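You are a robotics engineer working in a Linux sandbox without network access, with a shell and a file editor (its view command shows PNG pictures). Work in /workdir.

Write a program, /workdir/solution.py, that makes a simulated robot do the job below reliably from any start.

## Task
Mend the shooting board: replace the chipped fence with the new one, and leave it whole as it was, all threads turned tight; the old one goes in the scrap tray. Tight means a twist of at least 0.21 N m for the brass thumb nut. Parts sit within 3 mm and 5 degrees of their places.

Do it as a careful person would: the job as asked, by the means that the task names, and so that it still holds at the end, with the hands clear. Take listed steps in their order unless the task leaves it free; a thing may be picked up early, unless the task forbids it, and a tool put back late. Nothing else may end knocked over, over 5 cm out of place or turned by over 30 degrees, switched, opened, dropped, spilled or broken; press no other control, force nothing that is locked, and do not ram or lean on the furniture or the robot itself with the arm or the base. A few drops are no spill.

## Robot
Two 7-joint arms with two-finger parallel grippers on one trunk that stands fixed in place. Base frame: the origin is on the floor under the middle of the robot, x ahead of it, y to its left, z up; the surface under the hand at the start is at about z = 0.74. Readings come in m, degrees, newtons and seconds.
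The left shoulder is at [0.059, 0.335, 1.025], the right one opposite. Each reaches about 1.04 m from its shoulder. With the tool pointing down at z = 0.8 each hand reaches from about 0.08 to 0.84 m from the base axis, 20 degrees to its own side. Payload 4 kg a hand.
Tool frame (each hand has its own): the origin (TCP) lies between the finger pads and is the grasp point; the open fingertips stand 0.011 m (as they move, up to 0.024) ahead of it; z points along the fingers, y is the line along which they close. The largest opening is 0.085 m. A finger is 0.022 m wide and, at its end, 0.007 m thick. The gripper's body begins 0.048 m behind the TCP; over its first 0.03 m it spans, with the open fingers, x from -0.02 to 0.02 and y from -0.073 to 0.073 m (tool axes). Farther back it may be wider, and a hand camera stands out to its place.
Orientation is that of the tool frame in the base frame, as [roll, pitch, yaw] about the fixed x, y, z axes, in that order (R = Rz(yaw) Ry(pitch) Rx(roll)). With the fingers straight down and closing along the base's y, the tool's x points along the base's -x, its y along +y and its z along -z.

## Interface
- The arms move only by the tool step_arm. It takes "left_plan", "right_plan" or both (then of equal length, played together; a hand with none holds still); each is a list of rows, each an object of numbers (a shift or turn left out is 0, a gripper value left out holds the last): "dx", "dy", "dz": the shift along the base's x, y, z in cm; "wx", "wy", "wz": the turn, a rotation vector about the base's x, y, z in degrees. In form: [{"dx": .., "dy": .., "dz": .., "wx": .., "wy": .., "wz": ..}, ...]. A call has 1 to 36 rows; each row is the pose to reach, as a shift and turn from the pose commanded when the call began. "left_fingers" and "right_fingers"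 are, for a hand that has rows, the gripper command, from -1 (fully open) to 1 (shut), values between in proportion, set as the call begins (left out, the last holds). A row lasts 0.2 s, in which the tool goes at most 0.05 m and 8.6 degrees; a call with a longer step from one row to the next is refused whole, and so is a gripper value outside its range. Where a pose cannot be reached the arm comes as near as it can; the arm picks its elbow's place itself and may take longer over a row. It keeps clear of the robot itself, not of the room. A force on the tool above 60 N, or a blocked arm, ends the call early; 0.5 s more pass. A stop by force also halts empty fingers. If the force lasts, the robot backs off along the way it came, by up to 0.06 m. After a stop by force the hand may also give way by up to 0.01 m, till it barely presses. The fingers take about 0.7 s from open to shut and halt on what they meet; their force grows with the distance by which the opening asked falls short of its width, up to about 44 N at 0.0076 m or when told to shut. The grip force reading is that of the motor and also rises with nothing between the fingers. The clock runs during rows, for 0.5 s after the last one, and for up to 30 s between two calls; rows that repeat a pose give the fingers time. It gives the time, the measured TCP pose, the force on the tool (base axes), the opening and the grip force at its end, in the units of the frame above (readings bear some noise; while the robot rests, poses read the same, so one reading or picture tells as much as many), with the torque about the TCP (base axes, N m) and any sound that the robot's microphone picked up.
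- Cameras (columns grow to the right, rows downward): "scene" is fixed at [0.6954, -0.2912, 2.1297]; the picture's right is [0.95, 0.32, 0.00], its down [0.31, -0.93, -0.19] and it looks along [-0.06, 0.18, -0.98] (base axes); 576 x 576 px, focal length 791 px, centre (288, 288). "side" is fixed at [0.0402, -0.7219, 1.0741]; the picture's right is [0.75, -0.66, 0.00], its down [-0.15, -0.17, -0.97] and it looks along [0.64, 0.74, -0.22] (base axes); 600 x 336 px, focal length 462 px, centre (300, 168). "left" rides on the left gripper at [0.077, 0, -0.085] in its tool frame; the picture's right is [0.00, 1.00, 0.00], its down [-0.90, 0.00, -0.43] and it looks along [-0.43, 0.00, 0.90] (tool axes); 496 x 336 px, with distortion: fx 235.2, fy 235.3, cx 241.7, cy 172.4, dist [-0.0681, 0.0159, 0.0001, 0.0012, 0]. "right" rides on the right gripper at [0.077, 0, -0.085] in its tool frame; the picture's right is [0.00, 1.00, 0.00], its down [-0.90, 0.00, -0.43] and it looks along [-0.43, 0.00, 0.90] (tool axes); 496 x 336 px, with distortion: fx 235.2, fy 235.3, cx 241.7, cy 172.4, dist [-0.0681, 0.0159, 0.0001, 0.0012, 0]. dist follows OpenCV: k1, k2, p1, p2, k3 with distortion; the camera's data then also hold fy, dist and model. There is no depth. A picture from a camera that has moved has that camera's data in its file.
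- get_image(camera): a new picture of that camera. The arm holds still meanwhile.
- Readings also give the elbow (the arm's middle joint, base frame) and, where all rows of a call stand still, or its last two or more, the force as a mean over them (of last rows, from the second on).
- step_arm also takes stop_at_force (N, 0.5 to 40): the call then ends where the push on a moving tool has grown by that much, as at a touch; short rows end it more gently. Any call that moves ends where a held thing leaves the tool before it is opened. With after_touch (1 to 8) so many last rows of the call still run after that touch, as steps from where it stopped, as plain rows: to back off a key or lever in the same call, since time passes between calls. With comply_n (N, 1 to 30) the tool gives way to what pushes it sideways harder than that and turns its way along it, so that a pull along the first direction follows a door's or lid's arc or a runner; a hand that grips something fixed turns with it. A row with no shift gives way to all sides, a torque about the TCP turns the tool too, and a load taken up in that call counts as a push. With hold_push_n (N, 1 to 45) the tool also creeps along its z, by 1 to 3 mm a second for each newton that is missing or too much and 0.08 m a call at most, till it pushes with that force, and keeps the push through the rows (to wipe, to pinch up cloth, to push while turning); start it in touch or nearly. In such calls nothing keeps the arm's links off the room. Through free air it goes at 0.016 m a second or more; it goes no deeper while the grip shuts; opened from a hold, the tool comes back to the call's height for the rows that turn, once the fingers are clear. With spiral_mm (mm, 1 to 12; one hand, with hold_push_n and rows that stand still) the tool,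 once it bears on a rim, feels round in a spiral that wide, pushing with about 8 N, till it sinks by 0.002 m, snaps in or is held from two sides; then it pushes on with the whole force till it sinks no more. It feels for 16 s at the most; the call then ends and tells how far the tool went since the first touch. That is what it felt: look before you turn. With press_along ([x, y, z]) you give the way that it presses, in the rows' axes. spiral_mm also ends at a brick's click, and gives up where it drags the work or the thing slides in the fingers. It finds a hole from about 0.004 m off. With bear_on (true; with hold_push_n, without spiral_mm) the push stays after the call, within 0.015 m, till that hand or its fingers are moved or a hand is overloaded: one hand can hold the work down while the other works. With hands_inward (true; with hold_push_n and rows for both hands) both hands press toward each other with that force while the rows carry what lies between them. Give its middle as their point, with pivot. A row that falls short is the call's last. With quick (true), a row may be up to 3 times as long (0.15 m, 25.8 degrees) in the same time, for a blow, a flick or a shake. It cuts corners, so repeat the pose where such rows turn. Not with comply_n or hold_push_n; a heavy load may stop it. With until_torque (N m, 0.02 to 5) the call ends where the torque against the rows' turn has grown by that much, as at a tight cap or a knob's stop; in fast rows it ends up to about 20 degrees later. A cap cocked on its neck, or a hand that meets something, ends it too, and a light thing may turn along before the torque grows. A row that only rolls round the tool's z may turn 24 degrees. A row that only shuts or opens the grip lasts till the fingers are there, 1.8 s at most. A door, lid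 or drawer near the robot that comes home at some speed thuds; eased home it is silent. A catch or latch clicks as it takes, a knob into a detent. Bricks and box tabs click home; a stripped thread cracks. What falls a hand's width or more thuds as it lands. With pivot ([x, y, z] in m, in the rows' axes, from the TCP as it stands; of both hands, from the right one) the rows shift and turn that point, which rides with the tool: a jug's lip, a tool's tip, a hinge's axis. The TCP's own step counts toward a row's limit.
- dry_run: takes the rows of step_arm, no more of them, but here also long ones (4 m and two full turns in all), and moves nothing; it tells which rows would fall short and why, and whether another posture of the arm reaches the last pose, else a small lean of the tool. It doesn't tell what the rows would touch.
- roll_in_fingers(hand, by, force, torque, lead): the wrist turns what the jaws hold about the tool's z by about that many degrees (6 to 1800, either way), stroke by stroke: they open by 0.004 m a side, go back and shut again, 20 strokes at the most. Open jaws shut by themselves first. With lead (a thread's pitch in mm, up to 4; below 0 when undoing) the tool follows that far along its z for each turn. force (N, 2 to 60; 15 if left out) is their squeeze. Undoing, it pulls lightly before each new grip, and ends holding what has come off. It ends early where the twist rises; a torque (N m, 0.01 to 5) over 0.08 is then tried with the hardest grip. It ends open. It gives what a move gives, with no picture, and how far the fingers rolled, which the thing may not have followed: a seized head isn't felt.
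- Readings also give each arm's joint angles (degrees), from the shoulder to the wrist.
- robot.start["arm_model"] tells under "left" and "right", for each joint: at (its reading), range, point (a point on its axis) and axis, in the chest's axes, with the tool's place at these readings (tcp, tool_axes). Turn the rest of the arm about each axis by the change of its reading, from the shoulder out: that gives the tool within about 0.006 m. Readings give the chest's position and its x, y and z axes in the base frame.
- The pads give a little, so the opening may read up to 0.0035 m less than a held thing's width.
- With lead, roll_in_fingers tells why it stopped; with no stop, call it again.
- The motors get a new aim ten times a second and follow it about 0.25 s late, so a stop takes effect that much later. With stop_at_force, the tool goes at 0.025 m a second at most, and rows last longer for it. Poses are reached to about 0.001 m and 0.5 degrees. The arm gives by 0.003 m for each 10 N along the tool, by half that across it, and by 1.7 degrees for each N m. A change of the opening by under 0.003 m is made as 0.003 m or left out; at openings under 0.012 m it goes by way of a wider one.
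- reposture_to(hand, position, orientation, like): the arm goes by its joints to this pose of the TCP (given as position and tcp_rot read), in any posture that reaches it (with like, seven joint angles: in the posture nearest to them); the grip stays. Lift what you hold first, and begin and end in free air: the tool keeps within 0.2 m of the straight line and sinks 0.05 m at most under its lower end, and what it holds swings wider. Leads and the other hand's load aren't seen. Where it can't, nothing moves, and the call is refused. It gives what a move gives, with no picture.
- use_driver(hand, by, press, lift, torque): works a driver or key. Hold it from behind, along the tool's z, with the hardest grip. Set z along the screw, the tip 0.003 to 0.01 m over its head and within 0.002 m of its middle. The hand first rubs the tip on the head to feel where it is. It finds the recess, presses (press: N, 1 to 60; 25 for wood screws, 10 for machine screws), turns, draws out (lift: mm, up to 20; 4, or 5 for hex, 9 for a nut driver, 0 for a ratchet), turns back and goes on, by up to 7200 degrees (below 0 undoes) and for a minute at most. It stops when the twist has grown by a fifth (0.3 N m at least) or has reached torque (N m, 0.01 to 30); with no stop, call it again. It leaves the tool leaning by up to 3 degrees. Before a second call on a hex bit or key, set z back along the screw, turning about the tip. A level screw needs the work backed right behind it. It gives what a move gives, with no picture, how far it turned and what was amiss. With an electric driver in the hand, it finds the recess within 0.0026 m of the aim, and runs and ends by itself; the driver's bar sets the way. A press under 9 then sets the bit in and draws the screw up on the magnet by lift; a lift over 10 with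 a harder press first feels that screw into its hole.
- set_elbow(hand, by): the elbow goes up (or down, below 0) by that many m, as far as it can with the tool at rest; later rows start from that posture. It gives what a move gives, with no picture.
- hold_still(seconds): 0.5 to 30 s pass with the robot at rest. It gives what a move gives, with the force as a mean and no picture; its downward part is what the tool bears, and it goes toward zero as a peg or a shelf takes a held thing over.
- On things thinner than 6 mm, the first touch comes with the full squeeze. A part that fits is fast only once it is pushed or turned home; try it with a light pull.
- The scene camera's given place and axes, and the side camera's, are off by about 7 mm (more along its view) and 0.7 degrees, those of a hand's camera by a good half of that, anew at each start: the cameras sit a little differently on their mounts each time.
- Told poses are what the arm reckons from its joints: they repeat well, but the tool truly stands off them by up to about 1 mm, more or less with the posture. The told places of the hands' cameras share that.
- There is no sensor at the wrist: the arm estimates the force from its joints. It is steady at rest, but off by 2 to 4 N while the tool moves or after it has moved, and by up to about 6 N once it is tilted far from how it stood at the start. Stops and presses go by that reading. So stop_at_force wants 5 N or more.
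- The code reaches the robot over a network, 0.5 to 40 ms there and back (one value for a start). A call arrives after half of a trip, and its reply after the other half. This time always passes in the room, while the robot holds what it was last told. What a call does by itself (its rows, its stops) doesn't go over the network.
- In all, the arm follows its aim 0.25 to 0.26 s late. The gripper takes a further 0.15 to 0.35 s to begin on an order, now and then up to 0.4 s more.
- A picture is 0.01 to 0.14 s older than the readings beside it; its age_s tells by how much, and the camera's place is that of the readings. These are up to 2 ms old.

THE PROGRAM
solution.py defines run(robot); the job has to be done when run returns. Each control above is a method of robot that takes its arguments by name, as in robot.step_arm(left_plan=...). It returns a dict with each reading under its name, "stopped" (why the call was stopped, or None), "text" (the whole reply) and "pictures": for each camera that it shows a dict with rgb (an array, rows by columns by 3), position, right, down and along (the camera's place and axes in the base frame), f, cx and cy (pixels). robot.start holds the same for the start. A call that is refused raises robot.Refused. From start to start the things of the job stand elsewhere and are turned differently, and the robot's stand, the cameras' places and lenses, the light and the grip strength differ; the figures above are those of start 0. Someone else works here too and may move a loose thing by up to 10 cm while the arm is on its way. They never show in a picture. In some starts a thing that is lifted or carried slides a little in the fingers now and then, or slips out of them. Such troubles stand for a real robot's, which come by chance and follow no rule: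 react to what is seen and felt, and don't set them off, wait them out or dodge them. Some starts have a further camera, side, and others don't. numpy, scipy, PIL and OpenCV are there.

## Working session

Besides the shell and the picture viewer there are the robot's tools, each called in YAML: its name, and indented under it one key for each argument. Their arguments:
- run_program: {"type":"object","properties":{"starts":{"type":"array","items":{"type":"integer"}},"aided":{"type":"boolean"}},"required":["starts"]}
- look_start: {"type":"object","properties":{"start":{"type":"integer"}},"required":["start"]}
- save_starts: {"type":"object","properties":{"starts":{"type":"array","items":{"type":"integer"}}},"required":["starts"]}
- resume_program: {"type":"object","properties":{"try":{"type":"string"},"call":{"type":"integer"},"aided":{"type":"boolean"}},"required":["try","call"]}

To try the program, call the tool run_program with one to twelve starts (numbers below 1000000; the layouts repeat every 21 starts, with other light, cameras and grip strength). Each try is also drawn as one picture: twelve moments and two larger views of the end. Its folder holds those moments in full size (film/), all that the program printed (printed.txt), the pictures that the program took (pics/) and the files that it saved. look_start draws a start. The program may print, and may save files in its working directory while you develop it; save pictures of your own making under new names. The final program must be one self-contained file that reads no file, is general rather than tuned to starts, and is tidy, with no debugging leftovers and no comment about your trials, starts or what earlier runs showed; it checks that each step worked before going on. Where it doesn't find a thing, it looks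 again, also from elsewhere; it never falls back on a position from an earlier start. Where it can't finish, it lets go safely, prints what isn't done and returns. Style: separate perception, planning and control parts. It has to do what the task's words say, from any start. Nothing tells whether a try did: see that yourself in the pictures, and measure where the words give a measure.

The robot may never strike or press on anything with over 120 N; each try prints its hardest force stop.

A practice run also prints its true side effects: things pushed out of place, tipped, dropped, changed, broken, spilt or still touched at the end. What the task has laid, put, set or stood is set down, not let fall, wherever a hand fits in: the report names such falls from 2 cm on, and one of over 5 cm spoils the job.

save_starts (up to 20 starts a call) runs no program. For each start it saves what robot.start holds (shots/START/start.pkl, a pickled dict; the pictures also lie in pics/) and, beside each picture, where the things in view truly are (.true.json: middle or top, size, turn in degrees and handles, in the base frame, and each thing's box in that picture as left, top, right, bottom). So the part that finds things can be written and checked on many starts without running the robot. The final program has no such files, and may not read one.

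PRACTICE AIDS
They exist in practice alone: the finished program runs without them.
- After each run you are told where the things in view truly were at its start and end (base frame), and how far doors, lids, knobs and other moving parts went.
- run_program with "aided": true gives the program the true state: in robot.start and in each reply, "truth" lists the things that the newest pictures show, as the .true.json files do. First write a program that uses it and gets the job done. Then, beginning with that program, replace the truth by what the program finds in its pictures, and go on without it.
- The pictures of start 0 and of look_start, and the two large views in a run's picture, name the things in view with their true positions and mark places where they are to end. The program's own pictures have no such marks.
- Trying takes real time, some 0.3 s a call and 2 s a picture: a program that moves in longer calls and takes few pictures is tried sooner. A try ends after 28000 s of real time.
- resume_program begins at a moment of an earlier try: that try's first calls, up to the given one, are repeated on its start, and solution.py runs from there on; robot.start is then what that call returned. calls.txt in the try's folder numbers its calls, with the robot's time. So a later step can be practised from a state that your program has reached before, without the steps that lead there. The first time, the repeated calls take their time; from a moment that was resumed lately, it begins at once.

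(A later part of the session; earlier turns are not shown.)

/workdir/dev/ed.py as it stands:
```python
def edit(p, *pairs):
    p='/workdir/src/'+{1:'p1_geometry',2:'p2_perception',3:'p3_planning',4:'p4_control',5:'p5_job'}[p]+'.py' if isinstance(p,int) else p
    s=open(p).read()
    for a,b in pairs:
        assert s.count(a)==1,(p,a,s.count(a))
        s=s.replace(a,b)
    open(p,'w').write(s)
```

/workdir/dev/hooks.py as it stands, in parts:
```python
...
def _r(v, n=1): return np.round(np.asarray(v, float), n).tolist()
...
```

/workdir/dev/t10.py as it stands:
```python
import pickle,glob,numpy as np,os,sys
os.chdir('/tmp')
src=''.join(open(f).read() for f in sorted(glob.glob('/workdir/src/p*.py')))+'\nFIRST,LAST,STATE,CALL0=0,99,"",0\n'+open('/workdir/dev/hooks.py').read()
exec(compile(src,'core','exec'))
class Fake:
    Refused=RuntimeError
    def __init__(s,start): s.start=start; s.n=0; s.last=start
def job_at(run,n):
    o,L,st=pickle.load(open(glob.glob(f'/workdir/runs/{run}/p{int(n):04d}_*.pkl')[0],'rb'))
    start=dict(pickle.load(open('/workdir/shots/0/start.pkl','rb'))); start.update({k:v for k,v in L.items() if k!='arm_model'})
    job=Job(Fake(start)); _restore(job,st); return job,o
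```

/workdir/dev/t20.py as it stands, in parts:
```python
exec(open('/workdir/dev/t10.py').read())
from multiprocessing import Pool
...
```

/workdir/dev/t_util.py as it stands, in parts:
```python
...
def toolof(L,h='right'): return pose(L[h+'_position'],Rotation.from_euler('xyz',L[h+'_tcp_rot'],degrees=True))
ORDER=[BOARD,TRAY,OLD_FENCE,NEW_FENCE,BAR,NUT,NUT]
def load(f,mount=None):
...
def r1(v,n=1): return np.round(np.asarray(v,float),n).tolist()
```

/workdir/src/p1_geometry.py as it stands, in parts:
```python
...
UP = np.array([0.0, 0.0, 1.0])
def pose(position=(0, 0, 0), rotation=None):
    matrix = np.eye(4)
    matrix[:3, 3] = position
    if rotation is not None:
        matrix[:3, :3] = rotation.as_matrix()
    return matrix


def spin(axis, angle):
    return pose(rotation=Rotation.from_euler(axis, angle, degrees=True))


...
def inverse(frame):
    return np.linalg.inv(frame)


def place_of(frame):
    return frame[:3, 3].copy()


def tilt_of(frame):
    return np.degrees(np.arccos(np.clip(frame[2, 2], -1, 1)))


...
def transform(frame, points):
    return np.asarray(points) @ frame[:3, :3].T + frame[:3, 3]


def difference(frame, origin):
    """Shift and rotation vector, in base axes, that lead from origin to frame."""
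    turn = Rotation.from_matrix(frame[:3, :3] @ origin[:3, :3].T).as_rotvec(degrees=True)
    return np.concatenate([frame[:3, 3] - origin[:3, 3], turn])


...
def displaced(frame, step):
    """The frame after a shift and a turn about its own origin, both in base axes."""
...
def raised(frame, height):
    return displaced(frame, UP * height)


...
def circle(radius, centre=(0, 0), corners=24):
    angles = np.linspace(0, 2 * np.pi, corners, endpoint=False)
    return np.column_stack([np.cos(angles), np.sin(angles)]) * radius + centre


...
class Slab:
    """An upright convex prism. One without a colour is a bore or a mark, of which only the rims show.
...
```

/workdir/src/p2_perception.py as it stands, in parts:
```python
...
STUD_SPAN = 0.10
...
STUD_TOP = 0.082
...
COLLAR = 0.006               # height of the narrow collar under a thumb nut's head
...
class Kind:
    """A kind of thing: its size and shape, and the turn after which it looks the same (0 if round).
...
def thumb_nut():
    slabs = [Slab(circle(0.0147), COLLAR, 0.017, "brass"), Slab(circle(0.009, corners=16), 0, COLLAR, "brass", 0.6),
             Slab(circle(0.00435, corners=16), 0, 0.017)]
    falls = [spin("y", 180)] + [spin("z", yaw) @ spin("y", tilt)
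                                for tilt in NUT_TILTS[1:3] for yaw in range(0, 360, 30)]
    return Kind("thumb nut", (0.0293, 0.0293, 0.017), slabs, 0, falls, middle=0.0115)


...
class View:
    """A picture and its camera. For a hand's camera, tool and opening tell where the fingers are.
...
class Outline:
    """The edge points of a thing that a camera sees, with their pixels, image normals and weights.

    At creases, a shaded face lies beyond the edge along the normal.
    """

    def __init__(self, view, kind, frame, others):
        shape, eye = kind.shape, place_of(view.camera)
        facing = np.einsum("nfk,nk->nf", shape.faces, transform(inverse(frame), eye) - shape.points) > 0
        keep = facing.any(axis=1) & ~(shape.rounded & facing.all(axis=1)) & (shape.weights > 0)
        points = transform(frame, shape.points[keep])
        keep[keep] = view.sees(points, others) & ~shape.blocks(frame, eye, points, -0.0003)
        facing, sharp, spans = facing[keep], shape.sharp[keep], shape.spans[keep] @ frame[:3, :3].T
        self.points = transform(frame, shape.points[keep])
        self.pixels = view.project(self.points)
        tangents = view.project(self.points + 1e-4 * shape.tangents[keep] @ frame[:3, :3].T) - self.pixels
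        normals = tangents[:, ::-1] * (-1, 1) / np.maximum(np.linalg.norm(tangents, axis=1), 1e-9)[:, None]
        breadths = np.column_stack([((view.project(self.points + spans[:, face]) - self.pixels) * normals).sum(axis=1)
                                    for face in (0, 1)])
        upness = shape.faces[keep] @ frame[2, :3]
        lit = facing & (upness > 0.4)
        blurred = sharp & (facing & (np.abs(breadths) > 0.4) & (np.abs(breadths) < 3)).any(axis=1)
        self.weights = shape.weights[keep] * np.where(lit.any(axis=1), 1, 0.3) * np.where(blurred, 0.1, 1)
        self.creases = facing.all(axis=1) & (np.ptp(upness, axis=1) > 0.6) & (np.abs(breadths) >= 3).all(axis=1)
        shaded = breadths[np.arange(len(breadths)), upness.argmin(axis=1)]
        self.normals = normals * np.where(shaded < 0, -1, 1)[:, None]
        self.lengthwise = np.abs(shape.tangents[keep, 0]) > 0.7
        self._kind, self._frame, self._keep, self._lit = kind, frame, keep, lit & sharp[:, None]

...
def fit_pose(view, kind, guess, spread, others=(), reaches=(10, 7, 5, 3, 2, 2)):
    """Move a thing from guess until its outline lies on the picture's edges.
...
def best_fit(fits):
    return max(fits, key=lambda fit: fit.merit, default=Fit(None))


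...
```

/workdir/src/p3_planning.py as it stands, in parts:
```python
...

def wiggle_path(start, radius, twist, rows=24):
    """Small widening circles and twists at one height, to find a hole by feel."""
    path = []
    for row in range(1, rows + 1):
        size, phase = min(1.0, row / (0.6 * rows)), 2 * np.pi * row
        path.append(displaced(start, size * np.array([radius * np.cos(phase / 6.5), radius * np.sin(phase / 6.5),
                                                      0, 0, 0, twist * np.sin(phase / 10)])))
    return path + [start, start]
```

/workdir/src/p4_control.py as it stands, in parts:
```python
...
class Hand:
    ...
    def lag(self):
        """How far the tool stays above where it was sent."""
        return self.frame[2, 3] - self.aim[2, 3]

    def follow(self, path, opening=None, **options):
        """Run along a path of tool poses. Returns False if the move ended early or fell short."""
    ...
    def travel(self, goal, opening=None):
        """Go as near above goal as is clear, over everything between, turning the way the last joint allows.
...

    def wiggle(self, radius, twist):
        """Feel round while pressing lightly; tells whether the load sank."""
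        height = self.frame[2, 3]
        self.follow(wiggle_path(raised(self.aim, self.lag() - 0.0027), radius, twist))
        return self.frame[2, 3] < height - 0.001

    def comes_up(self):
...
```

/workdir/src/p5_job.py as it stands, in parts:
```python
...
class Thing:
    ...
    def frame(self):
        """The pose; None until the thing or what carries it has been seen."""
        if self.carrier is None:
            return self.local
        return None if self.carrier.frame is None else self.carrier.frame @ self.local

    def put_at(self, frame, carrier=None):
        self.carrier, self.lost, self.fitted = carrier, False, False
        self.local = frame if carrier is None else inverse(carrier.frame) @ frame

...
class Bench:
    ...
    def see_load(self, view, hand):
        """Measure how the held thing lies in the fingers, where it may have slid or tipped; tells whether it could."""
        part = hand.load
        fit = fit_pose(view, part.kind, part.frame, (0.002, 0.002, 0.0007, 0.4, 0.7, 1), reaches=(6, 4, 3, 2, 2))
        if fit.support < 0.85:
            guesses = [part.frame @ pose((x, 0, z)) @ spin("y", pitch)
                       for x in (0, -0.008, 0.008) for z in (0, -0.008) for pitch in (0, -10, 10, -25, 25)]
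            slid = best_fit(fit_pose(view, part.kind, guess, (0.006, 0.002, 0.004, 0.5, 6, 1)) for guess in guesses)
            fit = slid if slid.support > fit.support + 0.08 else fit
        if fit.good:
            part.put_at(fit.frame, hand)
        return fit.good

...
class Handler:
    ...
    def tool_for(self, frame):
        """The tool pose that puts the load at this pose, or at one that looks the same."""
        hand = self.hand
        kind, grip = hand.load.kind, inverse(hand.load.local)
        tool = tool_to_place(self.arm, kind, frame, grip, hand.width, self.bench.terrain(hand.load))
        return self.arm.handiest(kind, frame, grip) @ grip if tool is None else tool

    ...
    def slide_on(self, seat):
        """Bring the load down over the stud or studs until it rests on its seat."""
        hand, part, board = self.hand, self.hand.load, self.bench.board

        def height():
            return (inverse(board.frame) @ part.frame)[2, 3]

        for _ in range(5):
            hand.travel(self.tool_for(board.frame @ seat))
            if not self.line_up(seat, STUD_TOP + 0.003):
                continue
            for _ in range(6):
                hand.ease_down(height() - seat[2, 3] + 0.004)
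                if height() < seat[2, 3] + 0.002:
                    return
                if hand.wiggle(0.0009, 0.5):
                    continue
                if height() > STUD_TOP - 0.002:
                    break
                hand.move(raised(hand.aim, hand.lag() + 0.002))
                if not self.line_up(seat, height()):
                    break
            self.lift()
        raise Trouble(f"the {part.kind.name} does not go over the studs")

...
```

View /workdir/out/a.png

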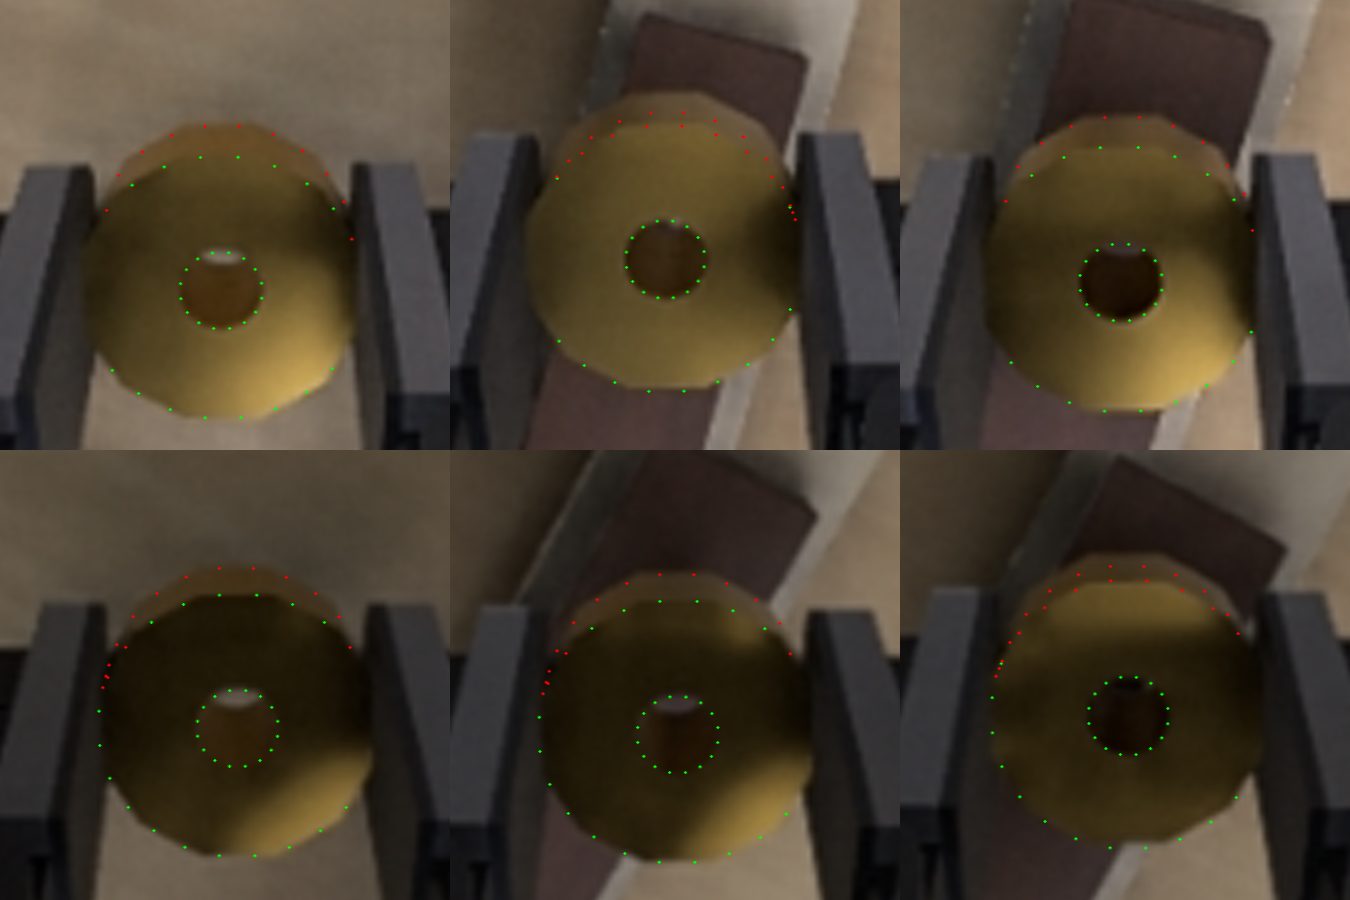

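```bash
cd /workdir && cat > dev/t22.py <<'E'
exec(open('/workdir/dev/t_util.py').read())
NAMES={2:'chipped fence',3:'new fence',4:'clamping bar',5:'brass thumb nut',6:'brass thumb nut'}
def held(pattern):
    for run in sorted(glob.glob('/workdir/runs/'+pattern)):
        prev=None
        for f in sorted(glob.glob(run+'/p0*.pkl')):
            d=pickle.load(open(f,'rb'))
            if len(d)<3: continue
            o,L,st=d; c=list(o['pictures'])[0]
            if c=='scene' or st['hands'][c][3] is None: prev=None; continue
            i=st['hands'][c][3]; tool=toolof(L,c)
            T=[t for t in o.get('truth',[]) if t['name']==NAMES[i]]
            if not T: continue
            t=min(T,key=lambda t:np.linalg.norm(np.array(t['centre'])-tool[:3,3]))
            loc=transform(inverse(tool),t['centre'])*1e3
            bel=transform(st['things'][i][1],UP*ORDER[i].height/2)*1e3
            yield f,i,c,loc,bel,t,tool,prev
            prev=(loc,t['tilt'],tool)
if __name__=='__main__':
    n=0
    for f,i,c,loc,bel,t,tool,prev in held(sys.argv[1]):
        n+=1
        if prev is not None and (np.abs(loc-prev[0]).max()>2 or abs(t['tilt']-prev[1])>2) or np.abs(loc-bel).max()>3:
            print(f[14:],NAMES[i],'loc',r1(loc),'was',None if prev is None else r1(prev[0]),'bel',r1(bel),'tilt',t['tilt'],prev and prev[1],'lean',round(180-tilt_of(tool)),prev and round(180-tilt_of(prev[2])))
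    print(n)
E
python3 dev/t22.py '0[12][0-9]_*' | awk '!/020_start15/' | cut -c1-200 | head -70
```

```text
011_start1/p0074_right.pkl brass thumb nut loc [-3.6, 0.9, 18.5] was None bel [0.2, 0.0, 18.1] tilt 180 None lean 0 None
011_start1/p0076_right.pkl brass thumb nut loc [-4.2, 0.2, 18.5] was [-3.6, 0.9, 18.5] bel [-2.8, 0.6, 24.6] tilt 180 180 lean 0 0
014_start0/p0182_left.pkl chipped fence loc [1.8, -0.8, 14.2] was [2.3, -1.2, 14.6] bel [0.8, -0.6, 13.7] tilt 25 0 lean 25 0
018_start0/p0200_right.pkl new fence loc [1.5, -0.2, 13.7] was [-0.7, 2.0, 13.8] bel [-0.8, 0.0, 13.3] tilt 1 0 lean 1 0
019_start1/p0059_right.pkl brass thumb nut loc [-1.3, 0.2, 18.1] was [0.5, 0.4, 18.0] bel [2.0, -0.0, 17.6] tilt 0 0 lean 0 0
019_start1/p0163_left.pkl chipped fence loc [-0.2, -0.0, 17.4] was [-0.0, 0.7, 14.3] bel [0.3, 0.2, 13.8] tilt 1 0 lean 1 0
019_start1/p0177_right.pkl new fence loc [-0.9, 0.7, 20.1] was [-1.0, 0.2, 14.3] bel [0.5, 1.0, 13.6] tilt 0 0 lean 0 0
019_start3/p0173_right.pkl brass thumb nut loc [-2.3, -0.0, 20.2] was [-1.9, -0.6, 19.7] bel [-6.3, 1.3, 23.0] tilt 9 0 lean 24 15
020_start1/p0257_right.pkl clamping bar loc [-1.7, 0.6, 23.9] was [-1.0, 0.3, 19.6] bel [0.2, -0.7, 18.6] tilt 0 0 lean 0 1
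020_start10/p0337_right.pkl brass thumb nut loc [-2.2, -0.3, 21.4] was [-2.2, -0.7, 21.3] bel [-3.6, 1.1, 21.6] tilt 7 1 lean 22 15
020_start14/p0147_right.pkl brass thumb nut loc [-1.9, 0.1, 23.7] was [-0.5, 0.6, 21.0] bel [-0.2, -0.3, 20.2] tilt 2 0 lean 15 15
020_start14/p0304_right.pkl brass thumb nut loc [-1.1, 0.2, 19.9] was [-1.1, 0.0, 19.5] bel [-6.0, -0.1, 23.4] tilt 10 0 lean 25 15
020_start14/p0306_right.pkl brass thumb nut loc [-0.9, 0.3, 19.5] was [-1.1, 0.2, 19.9] bel [-5.9, -0.9, 23.4] tilt 10 10 lean 25 25
020_start14/p0308_right.pkl brass thumb nut loc [-1.0, 0.3, 19.4] was [-0.9, 0.3, 19.5] bel [-6.0, -0.7, 23.2] tilt 10 10 lean 25 25
020_start14/p0319_right.pkl brass thumb nut loc [-0.9, 0.7, 20.2] was [-1.0, 0.3, 19.4] bel [-6.2, -0.9, 23.1] tilt 10 10 lean 25 25
020_start14/p0321_right.pkl brass thumb nut loc [-1.3, 0.1, 19.8] was [-0.9, 0.7, 20.2] bel [-6.6, 0.3, 22.8] tilt 10 10 lean 25 25
020_start14/p0323_right.pkl brass thumb nut loc [-0.9, 0.2, 19.8] was [-1.3, 0.1, 19.8] bel [-5.9, -0.5, 23.1] tilt 10 10 lean 25 25
020_start14/p0325_right.pkl brass thumb nut loc [-0.6, 0.3, 19.1] was [-0.9, 0.2, 19.8] bel [-5.9, -0.6, 23.0] tilt 10 10 lean 25 25
020_start14/p0327_right.pkl brass thumb nut loc [-1.6, 0.6, 19.9] was [-0.6, 0.3, 19.1] bel [-6.0, -0.5, 22.9] tilt 10 10 lean 25 25
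020_start14/p0339_right.pkl brass thumb nut loc [-1.2, 0.2, 19.6] was [-1.6, 0.6, 19.9] bel [-5.8, -0.2, 22.9] tilt 10 10 lean 25 25
020_start14/p0341_right.pkl brass thumb nut loc [-0.9, 0.6, 19.9] was [-1.2, 0.2, 19.6] bel [-6.8, -0.0, 22.4] tilt 9 10 lean 25 25
020_start14/p0343_right.pkl brass thumb nut loc [-1.2, 0.3, 20.2] was [-0.9, 0.6, 19.9] bel [-5.8, -0.4, 22.7] tilt 10 9 lean 25 25
020_start14/p0345_right.pkl brass thumb nut loc [-0.9, 0.4, 19.5] was [-1.2, 0.3, 20.2] bel [-1.4, -0.4, 19.0] tilt 1 10 lean 16 25
020_start16/p0137_right.pkl brass thumb nut loc [0.1, 1.2, 20.8] was [-0.3, 1.4, 20.9] bel [-1.8, -0.7, 21.4] tilt 5 0 lean 20 15
020_start17/p0124_right.pkl clamping bar loc [1.4, -0.3, 21.9] was [1.7, 0.3, 19.8] bel [0.4, 0.8, 19.0] tilt 0 0 lean 0 0
020_start18/p0177_right.pkl new fence loc [-0.5, 0.0, 17.0] was [-0.8, -0.1, 14.3] bel [0.1, 1.7, 13.3] tilt 1 0 lean 1 0
020_start19/p0137_right.pkl chipped fence loc [-0.9, 0.3, 18.8] was [0.2, -0.6, 15.2] bel [0.4, -0.6, 14.7] tilt 0 0 lean 8 8
580
```

```bash
cd /workdir && python3 - <<'E'
exec(open('/workdir/dev/ed.py').read())
edit(2,("""        self.creases = facing.all(axis=1) & (np.ptp(upness, axis=1) > 0.6) & (np.abs(breadths) >= 3).all(axis=1)
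""","""        self.creases = facing.all(axis=1) & (np.ptp(upness, axis=1) > 0.6) & (np.abs(breadths) >= 3).all(axis=1) \\
            & (shape.colours[keep] != "brass")
"""),("At creases, a shaded face lies beyond the edge along the normal.","At creases, which shiny brass has not, a shaded face lies beyond the edge along the normal."))
E
cat > dev/t23.py <<'E'
exec(open('/workdir/dev/t22.py').read().split("if __name__")[0])
import collections
rows=collections.defaultdict(list)
for f,i,c,loc,bel,t,tool,prev in held(sys.argv[1]):
    if prev is not None or i<5 or t['tilt']>2: continue   # first look after each grip
    v=load(f); k,fr,_=v.believed[i]
    lean=round(180-tilt_of(tool))
    out=[]
    for name,sp,dz in (('old',(0.002,0.002,0.0007,0.4,0.7,1),0),('free',(0.004,0.002,0.004,0.4,0.7,1),0),('new',(0.0005,0.002,0.003,0.4,0.7,1),0),('new+3',(0.0005,0.002,0.003,0.4,0.7,1),0.003),('new+6',(0.0005,0.002,0.003,0.4,0.7,1),0.006)):
        F=fit_pose(v,k,raised(fr,dz),sp,reaches=(8,6,4,3,2,2))
        d=transform(inverse(fr),place_of(F.frame))*1e3
        e=(np.array(t['centre'])-transform(F.frame,UP*.0085))@fr[:3,:3]*1e3
        rows[name,lean>5].append([*d,*e,F.support])
for key in sorted(rows):
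    a=np.array(rows[key]); print(key,len(a),'mean',r1(a.mean(0),2),'sd',r1(a.std(0),2),'min s',a[:,-1].min().round(2))
E
python3 dev/t23.py '0[12][0289]_*'
```

```text
('free', False) 77 mean [0.6, -0.01, 1.12, -1.33, -0.25, -1.45, 0.99] sd [0.75, 0.7, 0.32, 1.09, 0.81, 0.38, 0.02] min s 0.89
('free', True) 16 mean [0.48, -0.11, 1.27, -0.36, 0.21, -1.63, 0.92] sd [0.68, 1.03, 0.41, 1.0, 1.15, 0.42, 0.04] min s 0.87
('new', False) 77 mean [0.14, -0.03, 0.63, -0.9, -0.23, -0.96, 0.98] sd [0.19, 0.69, 0.73, 0.98, 0.8, 0.79, 0.03] min s 0.85
('new', True) 16 mean [0.16, -0.11, 0.66, -0.06, 0.22, -1.03, 0.9] sd [0.22, 1.03, 0.89, 0.95, 1.15, 0.94, 0.07] min s 0.68
('new+3', False) 77 mean [0.19, -0.04, 0.84, -0.94, -0.21, -1.17, 0.95] sd [0.18, 0.67, 0.7, 1.0, 0.82, 0.76, 0.13] min s 0.28
('new+3', True) 16 mean [0.26, -0.11, 0.89, -0.16, 0.22, -1.26, 0.91] sd [0.27, 1.03, 0.78, 0.95, 1.15, 0.84, 0.04] min s 0.84
('new+6', False) 77 mean [0.0, 0.06, 5.01, -0.72, -0.32, -5.34, 0.45] sd [0.1, 0.68, 2.12, 1.03, 0.81, 2.16, 0.29] min s 0.12
('new+6', True) 16 mean [0.18, -0.35, 2.23, -0.07, 0.46, -2.6, 0.79] sd [0.15, 0.85, 1.77, 1.0, 1.05, 1.88, 0.24] min s 0.28
('old', False) 77 mean [-0.01, -0.04, 0.42, -0.75, -0.22, -0.75, 0.98] sd [0.76, 0.7, 0.14, 1.1, 0.8, 0.35, 0.02] min s 0.89
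('old', True) 16 mean [0.04, -0.12, 0.36, 0.06, 0.23, -0.72, 0.92] sd [0.65, 1.03, 0.15, 0.99, 1.15, 0.39, 0.03] min s 0.87
```

```bash
cd /workdir && cat > dev/t23.py <<'E'
exec(open('/workdir/dev/t22.py').read().split("if __name__")[0])
import collections
rows=collections.defaultdict(list)
def nut(R,b): return Kind("thumb nut",(0.0293,0.0293,0.017),[Slab(circle(R),COLLAR,0.017,"brass"),Slab(circle(0.009,corners=16),0,COLLAR,"brass",0.6),Slab(circle(b,corners=16),0,0.017)],0,middle=0.0115)
K={f'{R} {b}':nut(R,b) for R in (0.0147,0.01485,0.015) for b in (0.00435,0.0045)}
for f,i,c,loc,bel,t,tool,prev in held(sys.argv[1]):
    if prev is not None or i<5 or t['tilt']>2: continue   # first look after each grip
    v=load(f); k,fr,_=v.believed[i]
    lean=round(180-tilt_of(tool))
    for name,k in K.items():
        F=fit_pose(v,k,fr,(0.002,0.002,0.003,0.4,0.7,1),reaches=(6,4,3,2,2))
        d=transform(inverse(fr),place_of(F.frame))*1e3
        e=(np.array(t['centre'])-transform(F.frame,UP*.0085))@fr[:3,:3]*1e3
        rows[name,lean>5].append([*d,*e,F.support])
for key in sorted(rows):
    a=np.array(rows[key]); print(key,len(a),'mean',r1(a.mean(0),2),'sd',r1(a.std(0),2),'min s',a[:,-1].min().round(2))
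E
python3 dev/t23.py '0[12][0289]_*'
```

```text
('0.0147 0.00435', False) 77 mean [0.51, -0.01, 1.02, -1.24, -0.24, -1.35, 0.99] sd [0.67, 0.7, 0.34, 1.06, 0.81, 0.4, 0.02] min s 0.89
('0.0147 0.00435', True) 16 mean [0.42, -0.11, 1.16, -0.31, 0.22, -1.52, 0.92] sd [0.63, 1.03, 0.38, 0.99, 1.15, 0.43, 0.04] min s 0.86
('0.0147 0.0045', False) 77 mean [0.31, -0.01, 0.76, -1.04, -0.24, -1.09, 0.98] sd [0.67, 0.7, 0.37, 1.06, 0.81, 0.43, 0.02] min s 0.89
('0.0147 0.0045', True) 16 mean [0.3, -0.09, 0.85, -0.19, 0.2, -1.21, 0.91] sd [0.58, 1.03, 0.42, 0.99, 1.15, 0.53, 0.04] min s 0.86
('0.01485 0.00435', False) 77 mean [0.04, -0.03, 0.42, -0.76, -0.23, -0.75, 0.99] sd [0.69, 0.7, 0.33, 1.08, 0.8, 0.39, 0.02] min s 0.89
('0.01485 0.00435', True) 16 mean [0.08, -0.11, 0.32, 0.04, 0.22, -0.69, 0.93] sd [0.66, 1.04, 0.4, 0.97, 1.15, 0.4, 0.03] min s 0.88
('0.01485 0.0045', False) 77 mean [-0.21, -0.03, 0.11, -0.51, -0.22, -0.44, 0.99] sd [0.67, 0.7, 0.35, 1.06, 0.8, 0.41, 0.02] min s 0.89
('0.01485 0.0045', True) 16 mean [-0.05, -0.1, -0.01, 0.17, 0.21, -0.36, 0.92] sd [0.6, 1.04, 0.38, 0.97, 1.15, 0.48, 0.03] min s 0.86
('0.015 0.00435', False) 77 mean [-0.44, -0.05, -0.18, -0.27, -0.21, -0.15, 0.99] sd [0.71, 0.7, 0.35, 1.1, 0.8, 0.4, 0.02] min s 0.89
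('0.015 0.00435', True) 16 mean [-0.27, -0.12, -0.52, 0.4, 0.23, 0.16, 0.93] sd [0.68, 1.05, 0.4, 0.94, 1.16, 0.37, 0.03] min s 0.88
('0.015 0.0045', False) 77 mean [-0.69, -0.06, -0.5, -0.01, -0.2, 0.17, 0.99] sd [0.68, 0.69, 0.34, 1.07, 0.79, 0.39, 0.02] min s 0.89
('0.015 0.0045', True) 16 mean [-0.39, -0.11, -0.83, 0.52, 0.22, 0.46, 0.92] sd [0.64, 1.04, 0.34, 0.95, 1.16, 0.39, 0.03] min s 0.88
```

```bash
cd /workdir && python3 - <<'E'
exec(open('/workdir/dev/ed.py').read())
edit(2,("Slab(circle(0.0147), COLLAR","Slab(circle(0.0149), COLLAR"),("Slab(circle(0.00435, corners=16)","Slab(circle(0.0044, corners=16)"))
s=open('/workdir/src/p3_planning.py').read()
i=s.index('def wiggle_path')
s=s[:i]+'''def spiral_path(start, radius, pitch=0.0005, step=0.0007):
    """Tool poses in a widening spiral at one height, with small twists, to find holes by feel."""
    path = []
    for row in range(1, int(np.pi * radius ** 2 / pitch / step) + 2):
        angle = np.sqrt(4 * np.pi * row * step / pitch)
        size = pitch * angle / (2 * np.pi)
        twist = np.degrees(size / STUD_SPAN) * np.sin(row)
        path.append(displaced(start, np.array([size * np.cos(angle), size * np.sin(angle), 0, 0, 0, twist])))
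    return path + [start]
'''
open('/workdir/src/p3_planning.py','w').write(s)
edit(4,('''    def wiggle(self, radius, twist):
        """Feel round while pressing lightly; tells whether the load sank."""
        height = self.frame[2, 3]
        self.follow(wiggle_path(raised(self.aim, self.lag() - 0.0027), radius, twist))
        return self.frame[2, 3] < height - 0.001
''','''    def feel_round(self, radius):
        """Move in a spiral while pressing lightly, until the load sinks; tells whether it did."""
        height, path = self.frame[2, 3], spiral_path(raised(self.aim, self.lag() - 0.0027), radius)
        for index in range(0, len(path), 5):
            self.follow(path[index:index + 5])
            if self.frame[2, 3] < height - 0.001:
                self.aim = displaced(self.aim, difference(self.frame, self.aim)[:3] * (1, 1, 0))
                return True
        return False
'''))
edit(5,("""        fit = fit_pose(view, part.kind, part.frame, (0.002, 0.002, 0.0007, 0.4, 0.7, 1), reaches=(6, 4, 3, 2, 2))
        if fit.support < 0.85:
            guesses = [part.frame @ pose((x, 0, z)) @ spin("y", pitch)
                       for x in (0, -0.008, 0.008) for z in (0, -0.008) for pitch in (0, -10, 10, -25, 25)]
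            slid = best_fit(fit_pose(view, part.kind, guess, (0.006, 0.002, 0.004, 0.5, 6, 1)) for guess in guesses)
            fit = slid if slid.support > fit.support + 0.08 else fit
""","""        spread, reaches = (0.002, 0.002, 0.003, 0.4, 0.5, 1), (6, 4, 3, 2, 2)
        fit = fit_pose(view, part.kind, part.frame, spread, reaches=reaches)
        if fit.support < 0.85:
            slid = best_fit(fit_pose(view, part.kind, raised(part.frame, rise), spread, reaches=reaches)
                            for rise in (0.004, -0.004, -0.008, -0.012))
            fit = slid if slid.support > fit.support + 0.05 else fit
        if fit.support < 0.7:
            guesses = [part.frame @ pose((x, 0, z)) @ spin("y", pitch)
                       for x in (0, -0.008, 0.008) for z in (0, -0.008) for pitch in (0, -10, 10, -25, 25)]
            tipped = best_fit(fit_pose(view, part.kind, guess, (0.006, 0.002, 0.004, 0.5, 6, 1)) for guess in guesses)
            fit = tipped if tipped.support > fit.support + 0.15 else fit
"""),
("""        for _ in range(5):
            hand.travel(self.tool_for(board.frame @ seat))""","""        for radius in (0.0012, 0.0018, 0.0018, 0.0025, 0.003):
            hand.travel(self.tool_for(board.frame @ seat))"""),
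("if hand.wiggle(0.0009, 0.5):","if hand.feel_round(radius if height() > STUD_TOP - 0.002 else 0.0009):"))
E
cat > dev/t24.py <<'E'
# see_load with the real code: from the belief, and with simulated slides
exec(open('/workdir/dev/t10.py').read())
import collections
rows=collections.defaultdict(list)
for run in sorted(glob.glob('/workdir/runs/'+sys.argv[1])):
    prev=None
    for f in sorted(glob.glob(run+'/p0*.pkl')):
        o,L,st=pickle.load(open(f,'rb')); c=list(o['pictures'])[0]
        i=None if c=='scene' else st['hands'][c][3]
        first=i is not None and prev is None; prev=i
        if not first: continue
        res=[]
        for dz in (0,0.003,0.006,0.009):
            job,o=job_at(os.path.basename(run),os.path.basename(f)[1:5]); h=getattr(job,c).hand
            v=View(o['pictures'][c],h.mount,h.frame,h.opening); part=h.load
            part.put_at(raised(part.frame,dz),h)
            ok=job.bench.see_load(v,h); res.append((ok,part.frame))
            d=difference(part.frame,res[0][1])*_MM
            rows[part.kind.name,dz].append([ok,*np.abs(d)])
            if not ok or np.abs(d[:3]).max()>0.7 or np.abs(d[3:]).max()>1: print(f[14:],part.kind.name,dz,ok,_r(d))
for k in sorted(rows): a=np.array(rows[k]); print(k,len(a),_r(a.mean(0),2))
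E
python3 dev/t24.py '020_start1[0479]'
```

```text
020_start10/p0153_right.pkl thumb nut 0.006 True [0.3, 0.2, 0.9, 0.0, -0.0, -0.0]
020_start10/p0333_right.pkl thumb nut 0.006 True [0.4, 0.3, 1.3, 0.0, -0.0, -0.0]
020_start10/p0641_right.pkl thumb nut 0.009 True [0.5, 0.4, 0.7, 0.0, -0.0, -0.0]
('chipped fence', 0) 8 [1.0, 0.0, 0.0, 0.0, 0.0, 0.0, 0.0]
('chipped fence', 0.003) 8 [1.0, 0.01, 0.0, 0.03, 0.0, 0.01, 0.0]
('chipped fence', 0.006) 8 [1.0, 0.01, 0.01, 0.05, 0.0, 0.02, 0.01]
('chipped fence', 0.009) 8 [1.0, 0.01, 0.01, 0.04, 0.0, 0.02, 0.01]
('clamping bar', 0) 8 [1.0, 0.0, 0.0, 0.0, 0.0, 0.0, 0.0]
('clamping bar', 0.003) 8 [1.0, 0.01, 0.0, 0.03, 0.0, 0.01, 0.0]
('clamping bar', 0.006) 8 [1.0, 0.03, 0.01, 0.09, 0.0, 0.04, 0.01]
('clamping bar', 0.009) 8 [1.0, 0.02, 0.0, 0.05, 0.0, 0.03, 0.0]
('new fence', 0) 4 [1.0, 0.0, 0.0, 0.0, 0.0, 0.0, 0.0]
('new fence', 0.003) 4 [1.0, 0.0, 0.0, 0.01, 0.0, 0.0, 0.0]
('new fence', 0.006) 4 [1.0, 0.01, 0.0, 0.02, 0.0, 0.01, 0.0]
('new fence', 0.009) 4 [1.0, 0.01, 0.0, 0.02, 0.0, 0.01, 0.0]
('thumb nut', 0) 14 [1.0, 0.0, 0.0, 0.0, 0.0, 0.0, 0.0]
('thumb nut', 0.003) 14 [1.0, 0.18, 0.08, 0.27, 0.01, 0.03, 0.0]
('thumb nut', 0.006) 14 [1.0, 0.21, 0.1, 0.39, 0.01, 0.03, 0.0]
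('thumb nut', 0.009) 14 [1.0, 0.17, 0.07, 0.28, 0.01, 0.03, 0.0]
```

```bash
cd /workdir && wc -l src/*.py && cat dev/build.sh && cat src/p1_geometry.py
```

```text
  198 src/p1_geometry.py
  394 src/p2_perception.py
  252 src/p3_planning.py
  180 src/p4_control.py
  644 src/p5_job.py
 1668 total
#!/bin/sh
# build.sh final | build.sh dev [FIRST LAST [STATE CALL0]]
cd /workdir
cat src/p*.py > solution.py
if [ "$1" = dev ]; then
  printf '\nFIRST, LAST, STATE, CALL0 = %s, %s, "%s", %s\n' "${2:-0}" "${3:-99}" "${4:-}" "${5:-0}" >> solution.py
  cat dev/hooks.py $EXTRA >> solution.py
fi
python3 -c "import ast;ast.parse(open('solution.py').read())" && wc -l solution.py
"""Mend a shooting board: swap its chipped fence for the new one and tighten the thumb nuts again.

The file has five parts: geometry, perception (pictures to poses), planning (poses to hand paths),
control (hand paths to robot calls) and the job itself. Lengths are in metres, angles in degrees.
"""
import contextlib
import functools
import itertools

import cv2
import numpy as np
from scipy.optimize import least_squares
from scipy.spatial import ConvexHull
from scipy.spatial.transform import Rotation

# ======================================================================================================
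# Geometry
# ======================================================================================================
# A pose is a 4 x 4 matrix. A thing's frame lies in the middle of its underside, z up, x along a fence.

TABLE_Z = 0.74
UP = np.array([0.0, 0.0, 1.0])


def pose(position=(0, 0, 0), rotation=None):
    matrix = np.eye(4)
    matrix[:3, 3] = position
    if rotation is not None:
        matrix[:3, :3] = rotation.as_matrix()
    return matrix


def spin(axis, angle):
    return pose(rotation=Rotation.from_euler(axis, angle, degrees=True))


def level(x, y, z, yaw=0.0):
    return pose((x, y, z)) @ spin("z", yaw)


def inverse(frame):
    return np.linalg.inv(frame)


def place_of(frame):
    return frame[:3, 3].copy()


def tilt_of(frame):
    return np.degrees(np.arccos(np.clip(frame[2, 2], -1, 1)))


def bearing(direction):
    return np.degrees(np.arctan2(direction[1], direction[0]))


def yaw_of(frame):
    return bearing(frame[:, 0])


def wrap(angle, period=360.0):
    return (angle + period / 2) % period - period / 2


def transform(frame, points):
    return np.asarray(points) @ frame[:3, :3].T + frame[:3, 3]


def difference(frame, origin):
    """Shift and rotation vector, in base axes, that lead from origin to frame."""
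    turn = Rotation.from_matrix(frame[:3, :3] @ origin[:3, :3].T).as_rotvec(degrees=True)
    return np.concatenate([frame[:3, 3] - origin[:3, 3], turn])


def is_near(frame, other, distance, angle=180):
    step = difference(frame, other)
    return np.linalg.norm(step[:3]) < distance and np.linalg.norm(step[3:]) <= angle


def displaced(frame, step):
    """The frame after a shift and a turn about its own origin, both in base axes."""
    moved = frame.copy()
    moved[:3, 3] += step[:3]
    if len(step) == 6:
        moved[:3, :3] = Rotation.from_rotvec(step[3:], degrees=True).as_matrix() @ frame[:3, :3]
    return moved


def raised(frame, height):
    return displaced(frame, UP * height)


def rectangle(x0, x1, y0, y1):
    return np.array([[x0, y0], [x1, y0], [x1, y1], [x0, y1]])


def oblong(length, width):
    return rectangle(-length / 2, length / 2, -width / 2, width / 2)


def circle(radius, centre=(0, 0), corners=24):
    angles = np.linspace(0, 2 * np.pi, corners, endpoint=False)
    return np.column_stack([np.cos(angles), np.sin(angles)]) * radius + centre


def turned_about(frame, point, rotation):
    """A frame with this rotation in which a point, given in the frame's own axes, stays where it is."""
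    return pose(transform(frame, point)) @ rotation @ pose(-np.asarray(point))


def half_planes(polygon):
    """Outward normals and offsets of the sides of a counter-clockwise convex polygon."""
    outward = (np.roll(polygon, -1, axis=0) - polygon)[:, ::-1] * (1, -1)
    outward /= np.linalg.norm(outward, axis=1)[:, None]
    return outward, (outward * polygon).sum(axis=1)


class Slab:
    """An upright convex prism. One without a colour is a bore or a mark, of which only the rims show.

    weight is how much its edges count when it is looked for in a picture.
    """

    def __init__(self, polygon, bottom, top, colour=None, weight=1.0):
        self.polygon, self.bottom, self.top, self.colour, self.weight = polygon, bottom, top, colour, weight
        self.corners = np.array([(*corner, z) for z in (bottom, top) for corner in polygon])
        outward, offsets = half_planes(polygon)
        self.normals = np.vstack([np.column_stack([outward, np.zeros(len(outward))]), UP, -UP])
        self.offsets = np.concatenate([offsets, [top, -bottom]])

    def edges(self):
        """Each edge's start and run, the normals of the two faces that meet in it and their runs from it."""
        count, rise = len(self.polygon), UP * (self.top - self.bottom)
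        feet, breadth = self.corners[:count], np.ptp(self.polygon, axis=0).min()
        for index, foot in enumerate(feet):
            run, side = feet[(index + 1) % count] - foot, self.normals[index]
            for start, cap, wall in ((foot, -UP, rise), (foot + rise, UP, -rise)):
                yield start, run, (cap, side if self.colour else cap), (-side * breadth, wall)
            if self.colour:
                yield foot, rise, (self.normals[(index - 1) % count], side), (feet[index - 1] - foot, run)

    def blocks(self, eye, points, margin):
        """Which lines of sight from eye to points pass through the slab, grown by margin."""
        rate = (points - eye) @ self.normals.T
        rate[np.abs(rate) < 1e-12] = 1e-12
        crossing = (self.offsets + margin - self.normals @ eye) / rate
        enter = np.where(rate < 0, crossing, 0.0).max(axis=1)
        leave = np.where(rate > 0, crossing, 1.0).min(axis=1)
        return np.maximum(enter, 0.0) < np.minimum(leave, 1.0)


class Shape:
    """Slabs, with points sampled along their edges."""

    def __init__(self, slabs, spacing):
        self.solids = [slab for slab in slabs if slab.colour]
        self.corners = np.vstack([slab.corners for slab in self.solids])
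        samples = []
        for slab in slabs:
            for start, run, faces, spans in slab.edges():
                length = np.linalg.norm(run)
                count = max(1, round(length / spacing))
                samples += [(start + run * (index + 0.5) / count, run / length, faces, spans, slab.weight,
                             slab.colour or "") for index in range(count)]
        self.points, self.tangents, self.faces, self.spans, self.weights, self.colours = map(np.array, zip(*samples))
        self.sharp = (self.faces[:, 0] * self.faces[:, 1]).sum(axis=1) < 0.5
        self.rounded = ~self.sharp & (self.colours != "")

    def blocks(self, frame, eye, points, margin):
        to_local = inverse(frame)
        eye, points = transform(to_local, eye), transform(to_local, points)
        return np.any([slab.blocks(eye, points, margin) for slab in self.solids], axis=0)


class Terrain:
    """The heights of the table and of things on it, given as (kind, pose) pairs, as seen from above."""

    def __init__(self, things):
        self.plateaus = []
        for kind, frame in things:
            for slab in kind.shape.solids:
                corners = transform(frame, slab.corners)
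                flat = np.unique(corners[:, :2].round(4), axis=0)
                outline = flat[ConvexHull(flat).vertices]
                self.plateaus.append((flat.min(axis=0), flat.max(axis=0), *half_planes(outline), corners[:, 2].max()))

    def heights(self, points, margin=0.0):
        """The greatest height within margin of each point."""
        flat, heights = np.asarray(points)[:, :2], np.full(len(points), TABLE_Z)
        for low, high, outward, offsets, top in self.plateaus:
            near = np.flatnonzero(((flat > low - margin) & (flat < high + margin)).all(axis=1))
            near = near[(flat[near] @ outward.T < offsets + margin).all(axis=1)]
            heights[near] = np.maximum(heights[near], top)
        return heights

    def rise_for(self, points, margin):
        """How far points must rise to be above everything within margin; negative if they are."""
        return (self.heights(points, margin) - points[:, 2]).max()
```

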